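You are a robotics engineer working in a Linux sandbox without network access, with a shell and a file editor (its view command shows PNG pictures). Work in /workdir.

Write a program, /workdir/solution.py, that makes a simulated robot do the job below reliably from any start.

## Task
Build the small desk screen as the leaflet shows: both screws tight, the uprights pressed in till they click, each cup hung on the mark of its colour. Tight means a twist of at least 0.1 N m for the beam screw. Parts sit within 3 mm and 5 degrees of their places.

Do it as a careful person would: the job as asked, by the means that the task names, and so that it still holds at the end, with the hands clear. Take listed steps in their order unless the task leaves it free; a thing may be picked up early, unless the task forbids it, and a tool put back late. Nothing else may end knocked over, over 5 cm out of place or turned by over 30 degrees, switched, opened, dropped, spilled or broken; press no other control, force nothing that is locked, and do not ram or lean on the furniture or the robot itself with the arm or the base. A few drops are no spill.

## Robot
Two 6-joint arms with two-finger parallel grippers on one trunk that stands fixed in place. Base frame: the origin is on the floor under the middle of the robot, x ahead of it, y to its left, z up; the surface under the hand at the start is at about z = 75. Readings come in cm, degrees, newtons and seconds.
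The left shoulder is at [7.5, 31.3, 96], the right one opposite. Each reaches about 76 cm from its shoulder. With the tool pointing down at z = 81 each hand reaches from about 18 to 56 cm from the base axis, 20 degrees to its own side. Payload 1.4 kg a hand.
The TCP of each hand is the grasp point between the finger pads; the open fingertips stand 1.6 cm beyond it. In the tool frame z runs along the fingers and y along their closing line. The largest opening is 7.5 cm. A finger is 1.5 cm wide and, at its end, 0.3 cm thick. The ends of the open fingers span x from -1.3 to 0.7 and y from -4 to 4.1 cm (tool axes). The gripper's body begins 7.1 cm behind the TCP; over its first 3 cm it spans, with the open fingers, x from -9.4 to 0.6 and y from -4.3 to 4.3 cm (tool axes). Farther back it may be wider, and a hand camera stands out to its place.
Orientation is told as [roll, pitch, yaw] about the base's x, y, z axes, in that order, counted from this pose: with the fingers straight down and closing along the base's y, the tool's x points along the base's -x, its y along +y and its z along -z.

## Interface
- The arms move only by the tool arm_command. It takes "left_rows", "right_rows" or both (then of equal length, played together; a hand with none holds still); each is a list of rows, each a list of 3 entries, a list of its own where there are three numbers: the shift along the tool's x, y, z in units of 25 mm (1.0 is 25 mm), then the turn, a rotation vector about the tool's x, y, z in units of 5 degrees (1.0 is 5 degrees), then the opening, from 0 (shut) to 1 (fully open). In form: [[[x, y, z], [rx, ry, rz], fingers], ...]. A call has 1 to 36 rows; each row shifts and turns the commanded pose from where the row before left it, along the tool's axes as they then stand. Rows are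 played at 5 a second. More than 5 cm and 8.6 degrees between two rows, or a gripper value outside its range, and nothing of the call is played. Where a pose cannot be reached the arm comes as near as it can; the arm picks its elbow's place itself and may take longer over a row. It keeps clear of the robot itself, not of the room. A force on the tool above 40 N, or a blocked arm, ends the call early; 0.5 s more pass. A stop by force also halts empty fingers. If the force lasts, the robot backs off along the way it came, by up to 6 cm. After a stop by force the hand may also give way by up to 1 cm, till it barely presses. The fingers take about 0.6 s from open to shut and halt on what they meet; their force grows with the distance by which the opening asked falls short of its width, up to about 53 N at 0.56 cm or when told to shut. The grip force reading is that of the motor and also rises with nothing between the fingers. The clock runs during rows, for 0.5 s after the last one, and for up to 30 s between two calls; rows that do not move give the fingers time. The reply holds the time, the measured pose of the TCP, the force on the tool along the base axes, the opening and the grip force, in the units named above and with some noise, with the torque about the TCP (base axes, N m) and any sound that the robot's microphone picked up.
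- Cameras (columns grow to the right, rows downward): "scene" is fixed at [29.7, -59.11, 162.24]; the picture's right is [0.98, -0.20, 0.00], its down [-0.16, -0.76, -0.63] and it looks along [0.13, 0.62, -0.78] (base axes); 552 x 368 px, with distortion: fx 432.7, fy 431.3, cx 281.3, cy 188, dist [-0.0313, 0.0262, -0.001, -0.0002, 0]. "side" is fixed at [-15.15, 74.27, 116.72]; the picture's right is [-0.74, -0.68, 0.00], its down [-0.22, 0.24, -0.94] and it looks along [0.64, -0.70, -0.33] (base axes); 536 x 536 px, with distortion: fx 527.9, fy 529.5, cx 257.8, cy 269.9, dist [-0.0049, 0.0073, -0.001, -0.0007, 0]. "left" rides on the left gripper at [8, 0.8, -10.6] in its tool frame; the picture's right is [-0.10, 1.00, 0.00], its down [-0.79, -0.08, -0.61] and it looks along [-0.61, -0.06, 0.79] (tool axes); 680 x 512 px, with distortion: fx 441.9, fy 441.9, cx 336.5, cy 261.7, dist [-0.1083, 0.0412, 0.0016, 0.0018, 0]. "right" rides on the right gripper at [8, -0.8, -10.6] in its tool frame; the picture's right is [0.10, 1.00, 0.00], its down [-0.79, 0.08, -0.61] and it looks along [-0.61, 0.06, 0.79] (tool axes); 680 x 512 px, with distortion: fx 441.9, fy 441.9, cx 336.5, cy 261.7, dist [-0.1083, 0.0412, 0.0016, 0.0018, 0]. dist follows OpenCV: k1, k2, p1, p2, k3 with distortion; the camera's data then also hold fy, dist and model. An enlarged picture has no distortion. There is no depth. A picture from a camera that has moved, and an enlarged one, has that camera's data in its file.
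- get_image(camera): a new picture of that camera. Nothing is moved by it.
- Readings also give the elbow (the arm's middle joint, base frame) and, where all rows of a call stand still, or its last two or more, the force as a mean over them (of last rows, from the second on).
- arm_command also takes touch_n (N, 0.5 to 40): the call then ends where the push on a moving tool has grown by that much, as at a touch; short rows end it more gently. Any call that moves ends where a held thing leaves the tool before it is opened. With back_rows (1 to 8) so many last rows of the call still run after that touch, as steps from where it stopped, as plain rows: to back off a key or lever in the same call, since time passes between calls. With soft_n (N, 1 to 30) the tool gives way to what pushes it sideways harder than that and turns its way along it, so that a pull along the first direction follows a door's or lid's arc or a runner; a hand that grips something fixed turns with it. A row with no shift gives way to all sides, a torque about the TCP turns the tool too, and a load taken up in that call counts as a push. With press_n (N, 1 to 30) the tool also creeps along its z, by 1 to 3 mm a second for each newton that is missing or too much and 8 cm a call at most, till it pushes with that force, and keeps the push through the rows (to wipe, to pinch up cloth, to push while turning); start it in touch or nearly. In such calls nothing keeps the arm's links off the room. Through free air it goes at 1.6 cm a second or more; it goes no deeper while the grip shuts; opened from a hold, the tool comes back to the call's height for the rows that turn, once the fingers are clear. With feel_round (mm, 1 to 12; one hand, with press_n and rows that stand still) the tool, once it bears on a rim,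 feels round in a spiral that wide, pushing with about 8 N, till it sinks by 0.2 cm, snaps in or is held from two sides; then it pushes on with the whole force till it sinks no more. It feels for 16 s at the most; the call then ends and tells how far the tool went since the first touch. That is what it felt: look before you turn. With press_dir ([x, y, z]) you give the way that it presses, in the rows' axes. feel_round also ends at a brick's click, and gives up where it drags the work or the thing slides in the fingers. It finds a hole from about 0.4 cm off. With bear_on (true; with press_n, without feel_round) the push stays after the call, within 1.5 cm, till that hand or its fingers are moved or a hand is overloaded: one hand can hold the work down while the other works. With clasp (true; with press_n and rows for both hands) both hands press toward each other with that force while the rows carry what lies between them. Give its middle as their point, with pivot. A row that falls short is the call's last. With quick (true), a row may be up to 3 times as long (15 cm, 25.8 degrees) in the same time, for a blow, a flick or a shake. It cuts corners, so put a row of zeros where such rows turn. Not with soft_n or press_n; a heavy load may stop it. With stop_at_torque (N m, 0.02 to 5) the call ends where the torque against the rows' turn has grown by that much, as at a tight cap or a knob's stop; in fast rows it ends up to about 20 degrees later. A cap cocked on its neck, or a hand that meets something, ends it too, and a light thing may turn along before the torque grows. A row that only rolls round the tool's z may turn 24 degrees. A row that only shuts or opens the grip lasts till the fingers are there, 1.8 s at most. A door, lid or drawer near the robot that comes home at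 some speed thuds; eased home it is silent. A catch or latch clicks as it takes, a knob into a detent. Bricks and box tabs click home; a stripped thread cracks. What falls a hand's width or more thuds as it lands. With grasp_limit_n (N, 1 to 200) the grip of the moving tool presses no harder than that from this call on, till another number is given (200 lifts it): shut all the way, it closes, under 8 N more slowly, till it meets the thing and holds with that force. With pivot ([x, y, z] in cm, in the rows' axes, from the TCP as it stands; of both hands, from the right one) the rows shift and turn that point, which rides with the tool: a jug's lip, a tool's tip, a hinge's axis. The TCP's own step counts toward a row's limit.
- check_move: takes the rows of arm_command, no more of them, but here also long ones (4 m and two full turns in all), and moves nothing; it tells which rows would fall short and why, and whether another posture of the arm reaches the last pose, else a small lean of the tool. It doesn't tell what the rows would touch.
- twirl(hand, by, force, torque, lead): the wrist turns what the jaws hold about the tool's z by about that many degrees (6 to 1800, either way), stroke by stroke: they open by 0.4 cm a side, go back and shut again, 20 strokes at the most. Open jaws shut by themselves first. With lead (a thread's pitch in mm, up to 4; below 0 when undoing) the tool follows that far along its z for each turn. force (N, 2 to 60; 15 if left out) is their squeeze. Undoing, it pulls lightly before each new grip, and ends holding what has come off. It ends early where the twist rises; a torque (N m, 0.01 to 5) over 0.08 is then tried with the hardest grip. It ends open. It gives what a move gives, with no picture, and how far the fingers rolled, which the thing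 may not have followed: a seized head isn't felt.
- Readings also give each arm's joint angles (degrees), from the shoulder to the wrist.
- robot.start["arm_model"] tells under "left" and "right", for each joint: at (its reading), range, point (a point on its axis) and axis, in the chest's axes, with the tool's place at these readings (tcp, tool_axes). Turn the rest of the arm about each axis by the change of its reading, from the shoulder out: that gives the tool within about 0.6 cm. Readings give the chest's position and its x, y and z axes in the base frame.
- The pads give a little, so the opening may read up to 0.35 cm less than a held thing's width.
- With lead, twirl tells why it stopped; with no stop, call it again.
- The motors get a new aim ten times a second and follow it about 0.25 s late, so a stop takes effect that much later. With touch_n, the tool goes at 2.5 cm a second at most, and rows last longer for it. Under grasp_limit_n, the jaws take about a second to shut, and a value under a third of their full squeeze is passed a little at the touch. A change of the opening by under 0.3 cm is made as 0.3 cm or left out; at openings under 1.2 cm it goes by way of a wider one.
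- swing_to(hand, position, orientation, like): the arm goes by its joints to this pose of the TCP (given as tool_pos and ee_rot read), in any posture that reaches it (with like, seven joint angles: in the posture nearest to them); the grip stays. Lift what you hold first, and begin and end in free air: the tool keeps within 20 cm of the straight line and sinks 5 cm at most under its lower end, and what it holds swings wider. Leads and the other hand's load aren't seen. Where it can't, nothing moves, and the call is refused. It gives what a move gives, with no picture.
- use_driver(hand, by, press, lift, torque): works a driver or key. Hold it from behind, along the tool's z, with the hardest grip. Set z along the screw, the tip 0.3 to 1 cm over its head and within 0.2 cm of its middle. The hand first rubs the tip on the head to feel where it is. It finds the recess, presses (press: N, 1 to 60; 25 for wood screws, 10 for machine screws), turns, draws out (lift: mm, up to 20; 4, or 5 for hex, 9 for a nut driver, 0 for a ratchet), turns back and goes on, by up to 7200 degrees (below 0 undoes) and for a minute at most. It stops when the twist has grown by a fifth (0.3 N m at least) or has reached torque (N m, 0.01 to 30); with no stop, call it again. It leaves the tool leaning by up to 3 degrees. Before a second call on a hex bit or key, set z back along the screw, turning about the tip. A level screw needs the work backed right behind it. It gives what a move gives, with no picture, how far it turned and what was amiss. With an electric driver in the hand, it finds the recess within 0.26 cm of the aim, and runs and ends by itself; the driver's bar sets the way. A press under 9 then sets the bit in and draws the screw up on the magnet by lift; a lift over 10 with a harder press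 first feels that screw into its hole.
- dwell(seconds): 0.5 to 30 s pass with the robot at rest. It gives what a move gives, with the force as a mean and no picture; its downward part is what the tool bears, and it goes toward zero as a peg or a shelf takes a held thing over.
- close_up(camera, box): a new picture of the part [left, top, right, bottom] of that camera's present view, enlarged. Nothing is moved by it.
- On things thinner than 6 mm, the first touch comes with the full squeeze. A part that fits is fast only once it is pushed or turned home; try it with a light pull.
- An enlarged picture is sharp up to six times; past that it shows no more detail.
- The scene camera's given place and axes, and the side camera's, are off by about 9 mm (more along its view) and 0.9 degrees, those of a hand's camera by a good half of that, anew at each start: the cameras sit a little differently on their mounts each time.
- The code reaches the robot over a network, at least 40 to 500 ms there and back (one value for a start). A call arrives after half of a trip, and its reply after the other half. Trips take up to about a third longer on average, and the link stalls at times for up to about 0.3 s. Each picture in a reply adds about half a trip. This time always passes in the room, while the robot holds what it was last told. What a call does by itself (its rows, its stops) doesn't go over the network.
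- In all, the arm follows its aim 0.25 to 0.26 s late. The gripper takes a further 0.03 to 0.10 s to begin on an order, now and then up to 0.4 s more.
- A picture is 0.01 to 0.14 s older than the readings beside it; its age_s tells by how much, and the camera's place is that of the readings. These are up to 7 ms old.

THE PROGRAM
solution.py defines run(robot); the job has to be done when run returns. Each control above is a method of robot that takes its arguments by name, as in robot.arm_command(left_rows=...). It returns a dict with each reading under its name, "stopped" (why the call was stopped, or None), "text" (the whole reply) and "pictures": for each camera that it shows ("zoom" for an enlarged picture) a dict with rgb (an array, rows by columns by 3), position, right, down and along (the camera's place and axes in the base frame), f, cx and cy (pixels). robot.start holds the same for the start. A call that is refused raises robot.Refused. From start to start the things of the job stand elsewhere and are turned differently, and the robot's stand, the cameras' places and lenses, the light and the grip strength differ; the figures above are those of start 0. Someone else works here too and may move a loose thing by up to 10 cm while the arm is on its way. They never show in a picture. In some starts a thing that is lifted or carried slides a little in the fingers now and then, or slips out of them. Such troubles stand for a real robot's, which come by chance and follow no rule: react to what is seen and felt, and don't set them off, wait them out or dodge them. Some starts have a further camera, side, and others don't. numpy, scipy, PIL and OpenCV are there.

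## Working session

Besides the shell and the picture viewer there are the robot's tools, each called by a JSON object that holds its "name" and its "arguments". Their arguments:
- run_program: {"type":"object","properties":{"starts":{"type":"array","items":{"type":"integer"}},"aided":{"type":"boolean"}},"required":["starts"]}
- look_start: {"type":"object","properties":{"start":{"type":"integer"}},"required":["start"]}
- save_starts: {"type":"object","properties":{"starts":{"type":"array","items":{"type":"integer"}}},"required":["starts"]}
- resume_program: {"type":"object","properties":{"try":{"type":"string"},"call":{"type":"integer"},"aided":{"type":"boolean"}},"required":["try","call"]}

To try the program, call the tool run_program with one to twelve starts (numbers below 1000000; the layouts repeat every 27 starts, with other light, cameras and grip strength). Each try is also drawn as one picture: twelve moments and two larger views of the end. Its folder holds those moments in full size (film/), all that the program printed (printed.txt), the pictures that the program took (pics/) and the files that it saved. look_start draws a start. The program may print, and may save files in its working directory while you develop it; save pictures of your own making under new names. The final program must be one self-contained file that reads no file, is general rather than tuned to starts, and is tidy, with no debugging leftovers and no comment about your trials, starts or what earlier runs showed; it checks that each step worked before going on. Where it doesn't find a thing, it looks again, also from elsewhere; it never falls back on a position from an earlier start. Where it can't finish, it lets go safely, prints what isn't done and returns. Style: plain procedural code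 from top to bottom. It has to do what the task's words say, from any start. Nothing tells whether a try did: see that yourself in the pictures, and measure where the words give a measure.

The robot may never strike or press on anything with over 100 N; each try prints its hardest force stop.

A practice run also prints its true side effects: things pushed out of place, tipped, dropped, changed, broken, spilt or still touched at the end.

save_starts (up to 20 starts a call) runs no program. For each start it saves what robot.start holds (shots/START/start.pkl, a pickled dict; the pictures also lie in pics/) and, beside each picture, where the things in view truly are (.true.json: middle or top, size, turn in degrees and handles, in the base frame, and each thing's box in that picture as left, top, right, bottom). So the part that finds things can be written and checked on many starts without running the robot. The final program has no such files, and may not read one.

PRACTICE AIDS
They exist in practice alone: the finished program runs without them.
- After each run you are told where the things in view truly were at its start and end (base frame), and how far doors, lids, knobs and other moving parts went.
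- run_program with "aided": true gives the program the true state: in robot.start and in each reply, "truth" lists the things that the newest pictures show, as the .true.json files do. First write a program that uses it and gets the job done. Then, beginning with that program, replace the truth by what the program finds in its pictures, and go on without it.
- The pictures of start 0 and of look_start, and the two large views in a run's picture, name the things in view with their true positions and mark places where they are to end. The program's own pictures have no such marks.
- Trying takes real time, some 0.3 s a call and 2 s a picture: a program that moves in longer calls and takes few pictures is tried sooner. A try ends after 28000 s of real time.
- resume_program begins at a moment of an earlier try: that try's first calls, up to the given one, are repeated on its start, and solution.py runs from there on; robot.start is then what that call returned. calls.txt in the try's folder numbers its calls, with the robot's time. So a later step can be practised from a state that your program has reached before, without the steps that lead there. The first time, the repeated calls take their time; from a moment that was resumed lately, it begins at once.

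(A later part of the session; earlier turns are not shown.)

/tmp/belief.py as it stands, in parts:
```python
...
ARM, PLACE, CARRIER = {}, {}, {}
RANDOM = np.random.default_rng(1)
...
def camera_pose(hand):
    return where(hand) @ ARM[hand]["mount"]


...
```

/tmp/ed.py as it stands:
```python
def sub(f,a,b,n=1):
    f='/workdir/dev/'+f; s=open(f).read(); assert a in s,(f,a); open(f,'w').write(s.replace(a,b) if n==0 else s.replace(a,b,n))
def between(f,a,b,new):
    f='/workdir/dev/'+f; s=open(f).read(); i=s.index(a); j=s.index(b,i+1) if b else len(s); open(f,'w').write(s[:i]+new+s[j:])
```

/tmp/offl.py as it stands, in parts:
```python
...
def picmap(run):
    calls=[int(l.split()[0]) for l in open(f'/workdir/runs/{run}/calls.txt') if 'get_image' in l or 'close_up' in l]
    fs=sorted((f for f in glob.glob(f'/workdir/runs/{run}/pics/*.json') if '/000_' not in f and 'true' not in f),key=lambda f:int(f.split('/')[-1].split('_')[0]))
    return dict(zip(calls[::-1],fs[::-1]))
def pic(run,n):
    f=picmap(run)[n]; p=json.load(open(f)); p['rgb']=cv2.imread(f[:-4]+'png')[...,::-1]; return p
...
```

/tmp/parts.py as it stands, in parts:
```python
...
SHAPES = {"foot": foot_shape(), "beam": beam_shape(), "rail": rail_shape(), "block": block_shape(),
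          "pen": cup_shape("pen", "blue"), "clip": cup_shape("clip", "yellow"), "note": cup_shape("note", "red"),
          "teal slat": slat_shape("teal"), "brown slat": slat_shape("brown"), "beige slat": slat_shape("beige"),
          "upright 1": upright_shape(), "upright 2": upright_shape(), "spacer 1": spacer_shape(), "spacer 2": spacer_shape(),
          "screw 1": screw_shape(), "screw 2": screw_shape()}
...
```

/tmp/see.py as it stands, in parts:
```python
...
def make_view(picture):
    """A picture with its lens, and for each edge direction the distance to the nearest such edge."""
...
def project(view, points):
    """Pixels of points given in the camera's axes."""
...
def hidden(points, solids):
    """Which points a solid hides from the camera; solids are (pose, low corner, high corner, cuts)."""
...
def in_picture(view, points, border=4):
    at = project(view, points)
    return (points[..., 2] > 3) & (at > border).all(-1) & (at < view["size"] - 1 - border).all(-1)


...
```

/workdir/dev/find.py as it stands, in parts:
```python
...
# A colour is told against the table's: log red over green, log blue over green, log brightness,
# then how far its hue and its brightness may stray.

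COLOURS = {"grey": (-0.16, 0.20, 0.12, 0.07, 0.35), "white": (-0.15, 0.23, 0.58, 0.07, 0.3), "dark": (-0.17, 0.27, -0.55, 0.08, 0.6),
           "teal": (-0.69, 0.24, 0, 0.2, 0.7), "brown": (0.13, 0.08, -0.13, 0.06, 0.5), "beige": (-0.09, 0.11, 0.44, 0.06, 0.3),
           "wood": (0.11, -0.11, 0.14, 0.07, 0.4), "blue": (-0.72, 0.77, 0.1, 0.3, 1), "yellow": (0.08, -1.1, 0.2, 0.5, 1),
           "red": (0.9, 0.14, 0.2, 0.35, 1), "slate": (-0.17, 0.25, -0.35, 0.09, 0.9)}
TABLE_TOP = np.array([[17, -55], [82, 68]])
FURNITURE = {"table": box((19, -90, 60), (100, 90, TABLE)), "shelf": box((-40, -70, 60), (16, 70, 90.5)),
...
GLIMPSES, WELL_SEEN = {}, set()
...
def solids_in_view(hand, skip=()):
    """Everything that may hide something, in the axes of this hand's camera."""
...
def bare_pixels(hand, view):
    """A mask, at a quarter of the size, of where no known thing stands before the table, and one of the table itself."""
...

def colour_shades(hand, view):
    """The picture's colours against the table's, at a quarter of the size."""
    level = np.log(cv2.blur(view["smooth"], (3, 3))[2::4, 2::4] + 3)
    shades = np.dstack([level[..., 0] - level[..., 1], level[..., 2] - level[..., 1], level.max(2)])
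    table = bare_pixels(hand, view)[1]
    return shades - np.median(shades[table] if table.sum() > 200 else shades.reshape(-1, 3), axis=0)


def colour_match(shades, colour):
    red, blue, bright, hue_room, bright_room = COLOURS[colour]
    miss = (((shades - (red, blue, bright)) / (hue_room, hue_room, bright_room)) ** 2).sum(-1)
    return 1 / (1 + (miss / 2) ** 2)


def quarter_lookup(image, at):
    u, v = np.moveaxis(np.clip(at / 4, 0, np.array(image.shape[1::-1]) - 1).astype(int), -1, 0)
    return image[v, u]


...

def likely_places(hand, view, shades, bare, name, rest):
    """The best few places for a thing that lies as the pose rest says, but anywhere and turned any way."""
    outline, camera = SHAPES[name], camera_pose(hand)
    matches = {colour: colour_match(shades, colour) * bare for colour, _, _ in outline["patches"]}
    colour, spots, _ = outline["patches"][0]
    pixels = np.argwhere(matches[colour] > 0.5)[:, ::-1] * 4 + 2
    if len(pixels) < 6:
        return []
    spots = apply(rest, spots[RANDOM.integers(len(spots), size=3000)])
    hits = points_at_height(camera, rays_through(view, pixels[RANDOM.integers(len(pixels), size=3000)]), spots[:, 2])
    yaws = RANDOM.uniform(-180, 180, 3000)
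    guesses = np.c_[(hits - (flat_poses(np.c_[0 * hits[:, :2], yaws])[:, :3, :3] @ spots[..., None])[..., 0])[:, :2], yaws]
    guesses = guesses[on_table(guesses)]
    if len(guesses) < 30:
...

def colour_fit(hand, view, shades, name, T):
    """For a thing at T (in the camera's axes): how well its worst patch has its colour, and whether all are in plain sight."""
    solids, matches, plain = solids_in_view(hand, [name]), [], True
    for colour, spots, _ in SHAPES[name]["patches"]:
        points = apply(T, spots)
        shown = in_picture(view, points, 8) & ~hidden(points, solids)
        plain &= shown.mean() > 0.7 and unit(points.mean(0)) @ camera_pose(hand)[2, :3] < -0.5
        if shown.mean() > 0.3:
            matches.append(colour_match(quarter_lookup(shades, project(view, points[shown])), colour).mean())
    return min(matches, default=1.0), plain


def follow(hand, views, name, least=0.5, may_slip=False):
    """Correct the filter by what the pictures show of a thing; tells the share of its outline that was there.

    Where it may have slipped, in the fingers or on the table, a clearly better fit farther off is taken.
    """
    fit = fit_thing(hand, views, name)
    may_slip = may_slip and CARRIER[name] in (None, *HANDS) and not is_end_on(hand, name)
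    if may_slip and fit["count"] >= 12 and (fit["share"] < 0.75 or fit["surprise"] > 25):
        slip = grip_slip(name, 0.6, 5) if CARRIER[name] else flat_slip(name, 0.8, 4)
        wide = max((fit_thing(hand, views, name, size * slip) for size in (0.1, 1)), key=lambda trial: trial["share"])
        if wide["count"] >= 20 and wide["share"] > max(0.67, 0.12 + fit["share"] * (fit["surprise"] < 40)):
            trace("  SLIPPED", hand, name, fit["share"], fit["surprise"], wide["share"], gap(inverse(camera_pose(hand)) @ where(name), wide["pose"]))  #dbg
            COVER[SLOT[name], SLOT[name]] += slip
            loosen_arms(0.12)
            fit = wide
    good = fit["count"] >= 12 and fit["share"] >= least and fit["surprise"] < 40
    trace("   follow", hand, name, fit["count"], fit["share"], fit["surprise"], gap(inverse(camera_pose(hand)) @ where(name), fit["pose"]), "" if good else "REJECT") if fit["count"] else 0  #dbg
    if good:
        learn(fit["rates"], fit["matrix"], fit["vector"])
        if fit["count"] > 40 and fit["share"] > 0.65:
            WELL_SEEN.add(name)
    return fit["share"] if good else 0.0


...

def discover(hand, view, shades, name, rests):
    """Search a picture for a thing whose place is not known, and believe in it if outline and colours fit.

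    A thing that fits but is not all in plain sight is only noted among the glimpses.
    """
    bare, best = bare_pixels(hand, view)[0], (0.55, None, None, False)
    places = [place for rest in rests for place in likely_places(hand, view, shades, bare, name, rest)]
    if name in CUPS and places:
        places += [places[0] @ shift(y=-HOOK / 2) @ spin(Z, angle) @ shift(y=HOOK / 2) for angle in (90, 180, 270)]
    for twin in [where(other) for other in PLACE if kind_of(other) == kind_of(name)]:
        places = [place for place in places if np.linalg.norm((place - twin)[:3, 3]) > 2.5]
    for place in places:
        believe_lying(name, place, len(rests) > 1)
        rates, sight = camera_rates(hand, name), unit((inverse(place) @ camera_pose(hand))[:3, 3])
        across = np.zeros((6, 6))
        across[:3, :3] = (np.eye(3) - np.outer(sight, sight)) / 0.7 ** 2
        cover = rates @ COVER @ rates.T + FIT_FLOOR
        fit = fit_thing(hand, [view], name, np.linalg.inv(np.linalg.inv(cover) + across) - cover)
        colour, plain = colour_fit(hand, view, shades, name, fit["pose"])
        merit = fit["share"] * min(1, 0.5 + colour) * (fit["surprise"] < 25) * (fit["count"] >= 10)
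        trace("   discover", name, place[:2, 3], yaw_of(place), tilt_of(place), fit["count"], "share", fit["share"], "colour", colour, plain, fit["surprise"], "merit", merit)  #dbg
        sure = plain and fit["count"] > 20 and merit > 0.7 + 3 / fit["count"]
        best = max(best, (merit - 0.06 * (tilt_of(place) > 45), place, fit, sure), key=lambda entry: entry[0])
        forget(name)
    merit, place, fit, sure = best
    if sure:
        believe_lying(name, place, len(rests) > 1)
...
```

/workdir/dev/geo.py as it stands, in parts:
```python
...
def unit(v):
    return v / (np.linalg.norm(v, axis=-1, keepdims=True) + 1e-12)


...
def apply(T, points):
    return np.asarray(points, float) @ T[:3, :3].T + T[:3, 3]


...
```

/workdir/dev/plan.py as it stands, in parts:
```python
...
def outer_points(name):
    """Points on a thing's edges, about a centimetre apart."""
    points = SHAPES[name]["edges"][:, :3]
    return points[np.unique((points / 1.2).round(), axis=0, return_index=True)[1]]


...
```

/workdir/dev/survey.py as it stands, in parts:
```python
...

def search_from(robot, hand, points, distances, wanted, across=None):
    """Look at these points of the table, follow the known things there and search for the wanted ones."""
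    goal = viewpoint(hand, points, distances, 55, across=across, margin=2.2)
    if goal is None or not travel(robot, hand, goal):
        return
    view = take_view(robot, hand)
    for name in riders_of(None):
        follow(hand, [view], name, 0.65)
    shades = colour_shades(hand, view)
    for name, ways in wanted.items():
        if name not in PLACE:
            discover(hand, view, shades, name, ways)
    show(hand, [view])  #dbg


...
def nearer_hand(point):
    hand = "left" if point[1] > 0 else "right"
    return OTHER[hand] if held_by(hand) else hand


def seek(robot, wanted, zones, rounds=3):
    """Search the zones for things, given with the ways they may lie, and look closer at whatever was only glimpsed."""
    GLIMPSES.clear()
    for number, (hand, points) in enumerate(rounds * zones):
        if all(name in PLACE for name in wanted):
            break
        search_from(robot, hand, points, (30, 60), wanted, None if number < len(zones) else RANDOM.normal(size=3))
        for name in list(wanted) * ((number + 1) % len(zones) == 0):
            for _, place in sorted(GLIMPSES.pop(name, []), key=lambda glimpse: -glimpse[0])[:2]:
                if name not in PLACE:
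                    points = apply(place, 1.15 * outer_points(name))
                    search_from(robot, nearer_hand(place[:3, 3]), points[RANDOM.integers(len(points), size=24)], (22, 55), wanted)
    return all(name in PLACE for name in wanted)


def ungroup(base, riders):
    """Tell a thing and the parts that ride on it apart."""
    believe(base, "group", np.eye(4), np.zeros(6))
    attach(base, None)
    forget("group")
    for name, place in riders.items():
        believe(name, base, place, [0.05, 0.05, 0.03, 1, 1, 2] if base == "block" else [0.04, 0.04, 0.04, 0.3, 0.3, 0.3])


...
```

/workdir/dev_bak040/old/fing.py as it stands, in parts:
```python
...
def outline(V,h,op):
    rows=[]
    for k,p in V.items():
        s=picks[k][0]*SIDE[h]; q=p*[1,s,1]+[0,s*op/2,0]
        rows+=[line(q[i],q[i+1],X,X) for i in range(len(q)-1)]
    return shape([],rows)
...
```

View /tmp/g.png

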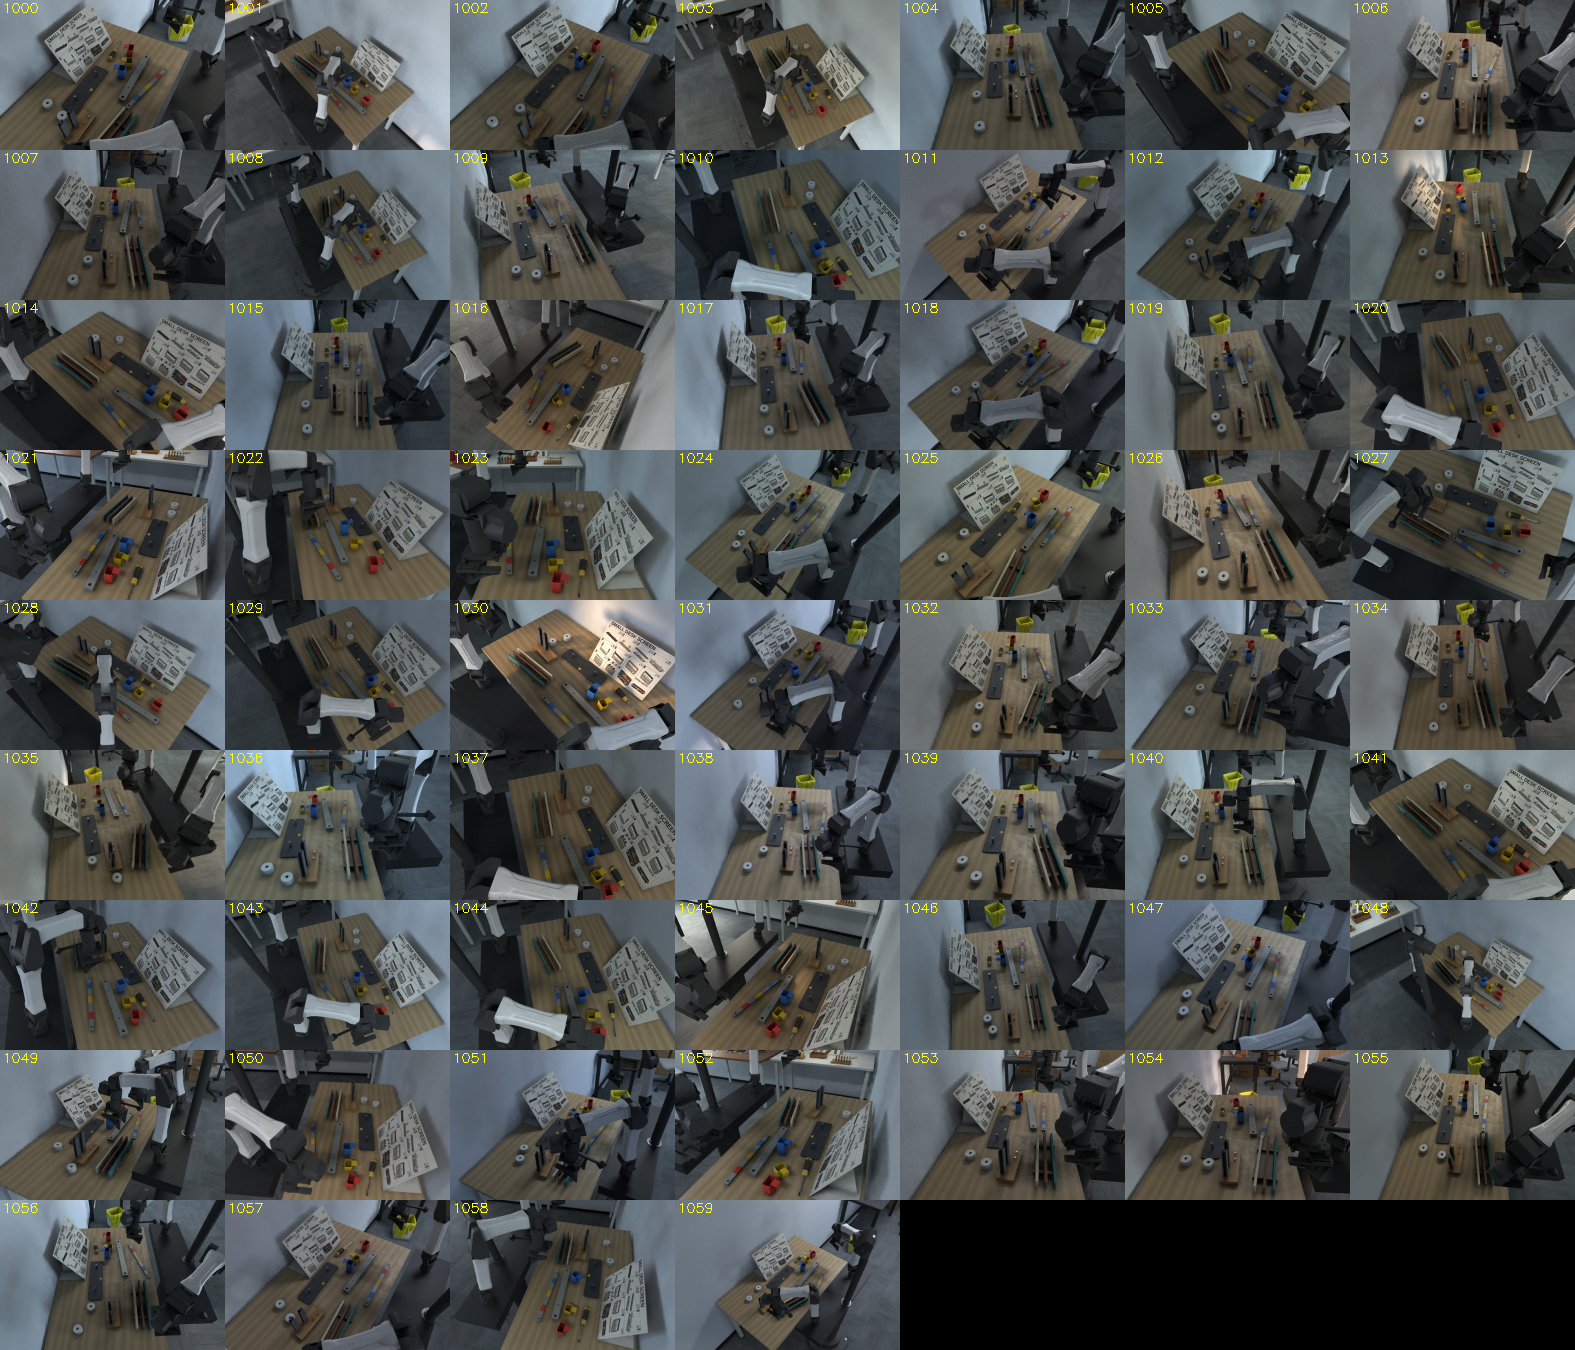

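```bash
cd /workdir/dev && echo $PYTHONPATH; cat > t60.py <<'E'
from offl import *
pm=picmap('047_start25')
print(pm[26],pm[32])
ims=[cv2.imread(pm[n][:-4]+'png') for n in (23,26,32,56)]
cv2.imwrite('/tmp/g.png',np.vstack([np.hstack(ims[:2]),np.hstack(ims[2:])]))
E
python3 t60.py
```

```text
/workdir/runs/047_start25/pics/033_left.json /workdir/runs/047_start25/pics/041_left.json
```

View /tmp/g.png

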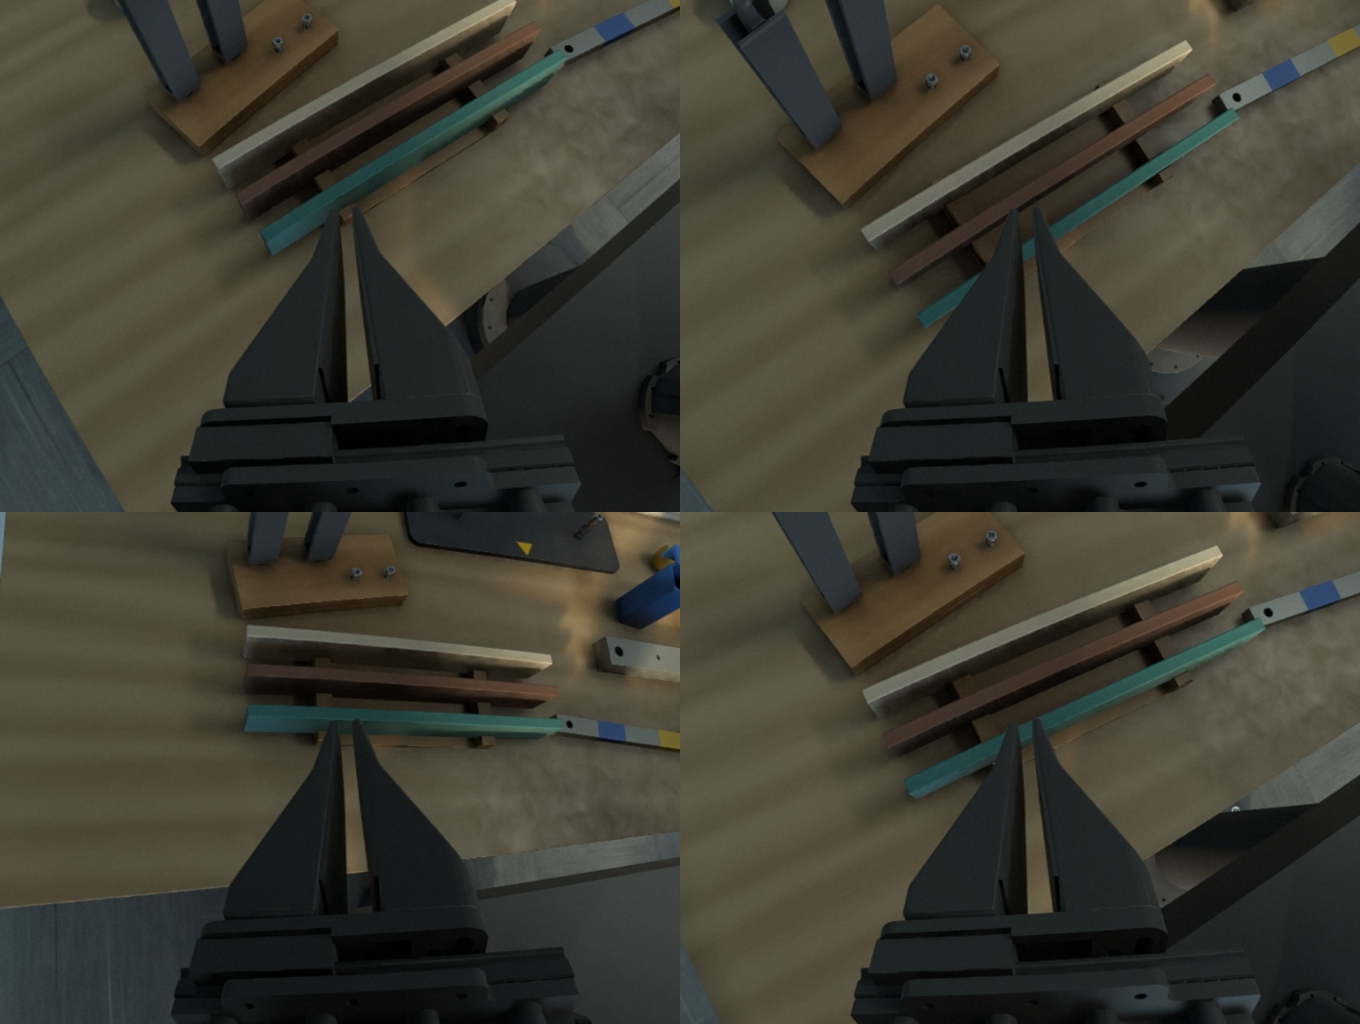

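```bash
cd /workdir/dev && cat > t60.py <<'E'
from offl import *
def shades(n):
    p=pic('047_start25',n); v=make_view(p)
    level=np.log(cv2.blur(v["smooth"],(3,3))+3)
    return np.dstack([level[...,0]-level[...,1],level[...,2]-level[...,1],level.max(2)])
s=shades(26)
t=np.median(s[20:300:4,10:100:4].reshape(-1,3),0); print('table left',t)
for nm,(x,y) in {'beige L':(200,226),'beige M':(350,140),'beige R':(495,53),'brown L':(228,268),'brown M':(380,170),'brown R':(522,86),'teal L':(255,312),'teal R':(545,120),'table sun':(560,15),'table r':(600,160),'table r2':(520,230),'table top':(400,40),'block':(200,150),'rail':(580,85)}.items():
    print(nm,s[y,x]-t)
s=shades(32)
t=np.median(s[20:300:4,10:200:4].reshape(-1,3),0); print('table left',t)
for nm,(x,y) in {'beige L':(265,122),'beige M':(400,134),'beige R':(535,148),'brown L':(265,160),'brown M':(400,170),'brown R':(540,180),'table sun':(580,95),'table sun2':(650,128),'table r':(600,280),'beam':(640,142)}.items():
    print(nm,s[y,x]-t)
E
python3 t60.py
```

```text
table left [ 0.04 -0.25  4.42]
beige L [-0.06  0.13  0.29]
beige M [-0.04  0.12  0.29]
beige R [0.02 0.05 0.71]
brown L [ 0.17  0.09 -0.27]
brown M [ 0.19  0.05 -0.23]
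brown R [ 0.25 -0.01  0.27]
teal L [-0.7   0.28 -0.17]
teal R [-0.54  0.16  0.26]
table sun [ 0.01  0.07 -0.04]
table r [0.   0.08 0.09]
table r2 [-0.    0.07  0.24]
table top [ 0.04 -0.    0.1 ]
block [ 0.16 -0.14  0.07]
rail [-0.11  0.21  0.39]
table left [ 0.05 -0.26  4.43]
beige L [-0.07  0.15  0.24]
beige M [-0.05  0.13  0.2 ]
beige R [0.01 0.05 0.66]
brown L [ 0.17  0.1  -0.34]
brown M [ 0.17  0.07 -0.37]
brown R [ 0.25 -0.01  0.2 ]
table sun [ 0.14 -0.15  0.38]
table sun2 [0.03 0.03 0.  ]
table r [-0.03  0.1   0.01]
beam [-0.11  0.19  0.2 ]
```

```bash
cd /workdir/dev && grep -n "shades\|colour_match\|colour_fit" *.py | grep -v "^t[0-9]*.py\|^find.py\|^e1\|^off" ; cat ed.py; cat mate.py | sed -n 1,80p
```

```text
survey.py:26:    shades = colour_shades(hand, view)
survey.py:29:            discover(hand, view, shades, name, ways)
def sub(f,a,b,n=1):
    f='/workdir/dev/'+f; s=open(f).read(); assert a in s,(f,a); open(f,'w').write(s.replace(a,b) if n==0 else s.replace(a,b,n))
def between(f,a,b,new):
    f='/workdir/dev/'+f; s=open(f).read(); i=s.index(a); j=s.index(b,i+1) if b else len(s); open(f,'w').write(s[:i]+new+s[j:])
from haul import *
# ---------------------------------------------------------------- putting a part in its seat
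# For each kind: the places on it where it first meets what takes it; then, for each narrow place
# that it has to pass, how far above its seat that is and the miss allowed along and about its axes.

SCREW_START = 0.52
TIPS = {"spacer": [(0, 0, 0)], "beam": [(-STUD, 0, 0), (STUD, 0, 0)], "screw": [(0, 0, -2)], "upright": [(0, 0, -1.8)],
        "slat": [(-16.5, 0, 0), (16.5, 0, 0)], "rail": [(-POST, 0, 0), (POST, 0, 0)]}
GATES = {"spacer": [(4.0, [0.05, 0.05, 0.12, 1.2, 1.2, 90])],
         "beam": [(1.0, [0.05, 0.05, 0.12, 1, 0.4, 0.25])],
         "screw": [(2.0, [0.04, 0.04, 0.1, 2, 2, 90])],
         "upright": [(1.8, [0.04, 0.04, 0.12, 0.8, 0.8, 1])],
         "slat": [(1.1, [0.05, 0.08, 0.25, 1.2, 0.7, 0.28]), (0, [0.12, 0.08, 0.25, 1.2, 0.7, 0.28])],
         "rail": [(1.1, [0.06, 0.06, 0.12, 1.5, 0.4, 0.25])],
         "cup": [(1.5, [0.15, 0.06, 0.15, 1, 1.5, 1])]}
SUPPORTS = {"screw": ["beam"], "upright": ["beam"], "slat": UPRIGHTS, "rail": UPRIGHTS, "cup": ["rail"]}


def tips_of(name):
    return np.array([(0, CUPS[name][1] - LIP, CUPS[name][2] - 1.9)] if name in CUPS else TIPS[kind_of(name)])


def tip_of(name):
    return shift(*np.mean(tips_of(name), 0))


def gates_of(name):
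    stack = SEATS["rail"][2, 3] - SEATS[name][2, 3] if name in SLATS else 0
    return [(stack + height, np.array(room)) for height, room in GATES[kind_of(name)]]


def entry_of(name):
    """How high above its seat a part first meets what takes it."""
    return gates_of(name)[0][0]


def seat_of(name):
    """Where a part belongs in the room, going by the parts that take it."""
    supports = SUPPORTS.get(kind_of(name), [])
    if supports == UPRIGHTS:
        left, right = (apply(where(upright), (0, 0, 14.2)) for upright in UPRIGHTS)
        along = unit(right - left)
        across = unit(np.cross(Z, along))
        return pose(np.c_[along, across, np.cross(along, across)], (left + right) / 2) @ inverse(SEATS["rail"]) @ SEATS[name]
    return where(supports[0]) @ inverse(SEATS[supports[0]]) @ SEATS[name] if supports else where("foot") @ SEATS[name]


def seat_miss(name):
    """How the part stands to its seat, in the seat's axes."""
    return gap(seat_of(name), where(name))


def tip_misses(name):
    """How far each tip of the part is from its place, in the seat's axes."""
    return apply(inverse(seat_of(name)) @ where(name), tips_of(name)) - tips_of(name)


def is_down_to(name, height):
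    """Whether each tip of the part is over its place, and less than this high above it."""
    return (abs(tip_misses(name)[:, :2]) < 1.1).all() and tip_misses(name)[:, 2].max() < height


def after_contact(hand):
    """Pressing may have shifted things a little: the arm in its play, the foot on the table, a part in the fingers."""
    loosen((hand, "slack"), np.full(6, 0.1))
    loosen_flat("foot", 0.03, 0.1)
    if held_by(hand):
        loosen_grip(held_by(hand), 0.03, 1.2 if held_by(hand) in SLATS else 0.4)


def post_watcher(robot, hand, name):
    """Bring the other hand's camera to where it sees the part meet its seat."""
    seat, entry = seat_of(name), entry_of(name)
    tips = apply(shift(z=entry + 0.3) @ seat, tips_of(name))
    points = [tip + offset for tip in tips for offset in 1.3 * np.array([X, -X, Y, -Y, 0 * Z])]
    others = reading_for(hand, np.array([tool_for(name, shift(z=up) @ seat) for up in (entry, entry + 3, entry / 2, 0)]))[0]
    span = np.linalg.norm(tips[0] - tips[-1])
    set_grip(robot, OTHER[hand], 0.5)
    for _ in range(2):
        goal = viewpoint(OTHER[hand], points, (15 + span / 2, 42 + span), 20, others, camera_pose(hand)[:3, 2], [name], 2.5)
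```

```bash
cd /workdir && sed -n 25,95p runs/046_start91/calls.txt | cut -c1-150; cat dev/move.py | sed -n 1,60p
```

```text
25 61.6 s swing_to
26 61.8 s get_image
27 66.9 s arm_command
28 67.8 s swing_to
29 68.1 s get_image
30 72.0 s arm_command
31 72.9 s swing_to
32 73.1 s get_image
33 80.1 s arm_command
34 81.0 s swing_to
35 81.1 s get_image
36 86.2 s arm_command
37 87.1 s swing_to
38 87.2 s get_image
39 94.7 s arm_command
40 95.5 s swing_to
41 103.6 s arm_command
42 106.9 s arm_command
43 107.7 s swing_to
44 107.9 s get_image
45 110.6 s arm_command
46 110.8 s get_image
47 113.3 s arm_command
48 114.4 s arm_command
49 115.7 s arm_command
50 117.0 s arm_command
51 119.3 s arm_command
52 121.8 s arm_command
53 122.0 s get_image
54 129.8 s arm_command
55 130.7 s swing_to
56 131.6 s swing_to
57 132.7 s arm_command
58 134.0 s arm_command
59 140.9 s arm_command
60 141.7 s swing_to
61 141.9 s get_image
62 146.7 s arm_command
63 147.6 s swing_to
64 147.8 s get_image
65 154.5 s arm_command
66 155.4 s swing_to
67 155.6 s get_image
68 160.0 s arm_command
69 160.9 s swing_to
70 161.1 s get_image
71 166.1 s arm_command
72 167.0 s swing_to
73 176.6 s arm_command
74 182.3 s arm_command
75 183.2 s swing_to
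76 183.4 s get_image
77 186.6 s arm_command
78 186.8 s get_image
79 189.7 s arm_command
80 190.8 s arm_command
81 191.9 s arm_command
82 193.0 s arm_command
83 194.1 s arm_command
84 195.9 s arm_command
85 197.2 s arm_command
86 199.5 s arm_command
87 202.0 s arm_command
88 202.2 s get_image
89 240.2 s arm_command
90 247.3 s arm_command
91 248.2 s swing_to
92 248.3 s get_image
93 251.9 s arm_command
94 253.2 s arm_command
95 254.6 s arm_command
from find import *
# ---------------------------------------------------------------- driving the soft joints
# A joint moves only once its aim leads it by more than its friction. Long moves carry that lead
# along; the last millimetres are made by short pulses, after which the aim returns to rest.

FRICTION = np.array([0.4, 1.1, 0.9, 0.7, 0.6, 0.6])
REST_LEAD = np.array([0, -0.15, -0.15, 0, 0, 0])
STIFFNESS = 100 * np.radians([80, 80, 80, 16, 16, 16])
PULSE_FLOOR = np.array([1.0, 1.7, 1.5, 1.0, 1.1, 1.1])
PULSE_GAIN = np.array([0.35, 0.35, 0.65, 0.33, 0.4, 0.4])
JOINT_SETS = [[3, 4, 5], [0, 3, 4, 5], [1, 3, 4, 5], [0, 1, 3, 4, 5], [0, 1, 2, 3, 4, 5]]
SHOULDER, ELBOW = np.eye(6)[1:3]
FOLD = np.array([0, -0.5, 1, -0.5, 0, 0])
OPEN = 7.5
WEIGHT = {"beam": 3.0, "rail": 1.2, "cup": 0.5, "slat": 0.6}


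def begin_driving(robot):
    for hand in HANDS:
        ARM[hand].update(grip=OPEN, held=0, dropped=False, refused=[], missed=[], threshold=np.array([PULSE_FLOOR] * 2))
        take_aim(robot, hand)


def take_readings(reply):
    for hand in HANDS:
        arm_has_moved(hand, read_joints(reply, hand))
        ARM[hand]["width"] = reply[hand + "_opening"]
    return reply


def force_lead(hand, read, force, point):
    """The lead of the aim that makes a point of the tool (in the tool's axes) push with this force."""
    frames = link_frames(hand, read)
    return force @ joint_rates(frames, shift(*apply(frames[6], point)))[:3] * np.degrees(1) / STIFFNESS


def rest_aim(hand, read):
    """The aim under which the arm, with its load, stays at these readings."""
    name = held_by(hand)
    load = force_lead(hand, read, WEIGHT.get(kind_of(name), 0) * Z, PLACE[name][:3, 3]) if name else 0
    return read + REST_LEAD + load


def take_aim(robot, hand):
    """In free air, set the aim anew after a call that has left it unknown."""
    aim = np.clip(rest_aim(hand, ARM[hand]["read"]), LOWEST + 1, HIGHEST - 1)
    T = link_frames(hand, aim)[6]
    R = T[:3, :3] @ DOWN
    angles = np.degrees([np.arctan2(R[2, 1], R[2, 2]), -np.arcsin(R[2, 0]), np.arctan2(R[1, 0], R[0, 0])])
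    try:
        take_readings(robot.swing_to(hand=hand, position=T[:3, 3].tolist(), orientation=angles.tolist()))
        ARM[hand].update(aim=aim, lost=False)
    except robot.Refused:
        trace("REFUSED swing", hand, aim)  #dbg
        ARM[hand].update(aim=ARM[hand].get("aim", aim), lost=False)


def play(robot, hand, aims, **options):
    """Send the arm through a list of aims, one row each, or more where a row would be too long."""
    arm, rows, ends = ARM[hand], [], []
```

```bash
cd /workdir/dev && cat > t61.py <<'E'
import ed
ed.sub('find.py','''TABLE_TOP = np''','''SUNLIGHT = np.array([0.22, -0.27, 1.0])
TABLE_TOP = np''')
ed.sub('find.py','''# then how far its hue and its brightness may stray.
''','''# then how far its hue and its brightness may stray. Sunlight makes it both brighter and warmer.
''')
ed.between('find.py','def colour_shades','def quarter_lookup','''def colour_matches(hand, view, leeway):
    """How well the picture has each colour, at a quarter of the size, with up to this much more or less sunlight than the table."""
    level = np.log(cv2.blur(view["smooth"], (3, 3))[2::4, 2::4] + 3)
    shades = np.dstack([level[..., 0] - level[..., 1], level[..., 2] - level[..., 1], level.max(2)])
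    table, matches = bare_pixels(hand, view)[1], {}
    shades -= np.median(shades[table] if table.sum() > 200 else shades.reshape(-1, 3), axis=0)
    for colour, (red, blue, bright, hue_room, bright_room) in COLOURS.items():
        room = np.array([hue_room, hue_room, bright_room])
        miss, sun = (shades - (red, blue, bright)) / room, SUNLIGHT / room
        miss -= np.clip(miss @ sun / (sun @ sun), -leeway, leeway)[..., None] * sun
        matches[colour] = 1 / (1 + ((miss ** 2).sum(-1) / 2) ** 2)
    return matches


''')
ed.sub('find.py','def likely_places(hand, view, shades, bare, name, rest):','def likely_places(hand, view, matches, bare, name, rest):')
ed.sub('find.py','''    matches = {colour: colour_match(shades, colour) * bare for colour, _, _ in outline["patches"]}
    colour, spots, _ = outline["patches"][0]
    pixels = np.argwhere(matches[colour] > 0.5)''','''    colour, spots, _ = outline["patches"][0]
    pixels = np.argwhere(matches[colour] * bare > 0.5)''')
ed.between('find.py','def colour_fit','def follow(','''def colour_fit(hand, view, matches, name, T):
    """For a thing at T (in the camera's axes): how well its worst patch has its colour, and whether all are in plain sight."""
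    solids, worst, plain = solids_in_view(hand, [name]), 1.0, True
    for colour, spots, _ in SHAPES[name]["patches"]:
        points = apply(T, spots)
        shown = in_picture(view, points, 8) & ~hidden(points, solids)
        plain &= shown.mean() > 0.7 and unit(points.mean(0)) @ camera_pose(hand)[2, :3] < -0.5
        if shown.mean() > 0.3:
            worst = min(worst, quarter_lookup(matches[colour], project(view, points[shown])).mean())
    return worst, plain


''')
ed.sub('find.py','def discover(hand, view, shades, name, rests):','def discover(hand, view, matches, name, rests):')
ed.sub('find.py','likely_places(hand, view, shades, bare, name, rest)]','likely_places(hand, view, matches, bare, name, rest)]')
ed.sub('find.py','colour_fit(hand, view, shades, name, fit["pose"])','colour_fit(hand, view, matches, name, fit["pose"])')
ed.sub('survey.py','def search_from(robot, hand, points, distances, wanted, across=None):','def search_from(robot, hand, points, distances, wanted, leeway, across=None):')
ed.sub('survey.py','shades = colour_shades(hand, view)','matches = colour_matches(hand, view, leeway)')
ed.sub('survey.py','discover(hand, view, shades, name, ways)','discover(hand, view, matches, name, ways)')
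ed.between('survey.py','def seek(','def ungroup','''def seek(robot, wanted, zones, rounds=4):
    """Search the zones for things, given with the ways they may lie, and look closer at whatever was only glimpsed.

    With each round, more allowance is made for uneven light.
    """
    GLIMPSES.clear()
    for number, (hand, points) in enumerate(rounds * zones):
        if all(name in PLACE for name in wanted):
            break
        leeway = (0.1, 0.5, 0.8, 1.1)[number // len(zones)]
        search_from(robot, hand, points, (30, 60), wanted, leeway, None if number < len(zones) else RANDOM.normal(size=3))
        for name in list(wanted) * ((number + 1) % len(zones) == 0):
            for _, place in sorted(GLIMPSES.pop(name, []), key=lambda glimpse: -glimpse[0])[:2]:
                if name not in PLACE:
                    points = apply(place, 1.15 * outer_points(name))
                    search_from(robot, nearer_hand(place[:3, 3]), points[RANDOM.integers(len(points), size=24)], (22, 55), wanted, leeway)
    return all(name in PLACE for name in wanted)


''')
E
python3 t61.py && grep -n "search_from\|colour_sh\|colour_match(" geo.py shapes.py see.py kin.py parts.py belief.py find.py move.py plan.py look.py survey.py grasp.py handle.py haul.py mate.py screw.py build.py dry.py; python3 mk.py devrun x6 && python3 -m py_compile ../solution.py && echo ok
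```

```text
survey.py:18:def search_from(robot, hand, points, distances, wanted, leeway, across=None):
survey.py:52:        search_from(robot, hand, points, (30, 60), wanted, leeway, None if number < len(zones) else RANDOM.normal(size=3))
survey.py:57:                    search_from(robot, nearer_hand(place[:3, 3]), points[RANDOM.integers(len(points), size=24)], (22, 55), wanted, leeway)
ok
```

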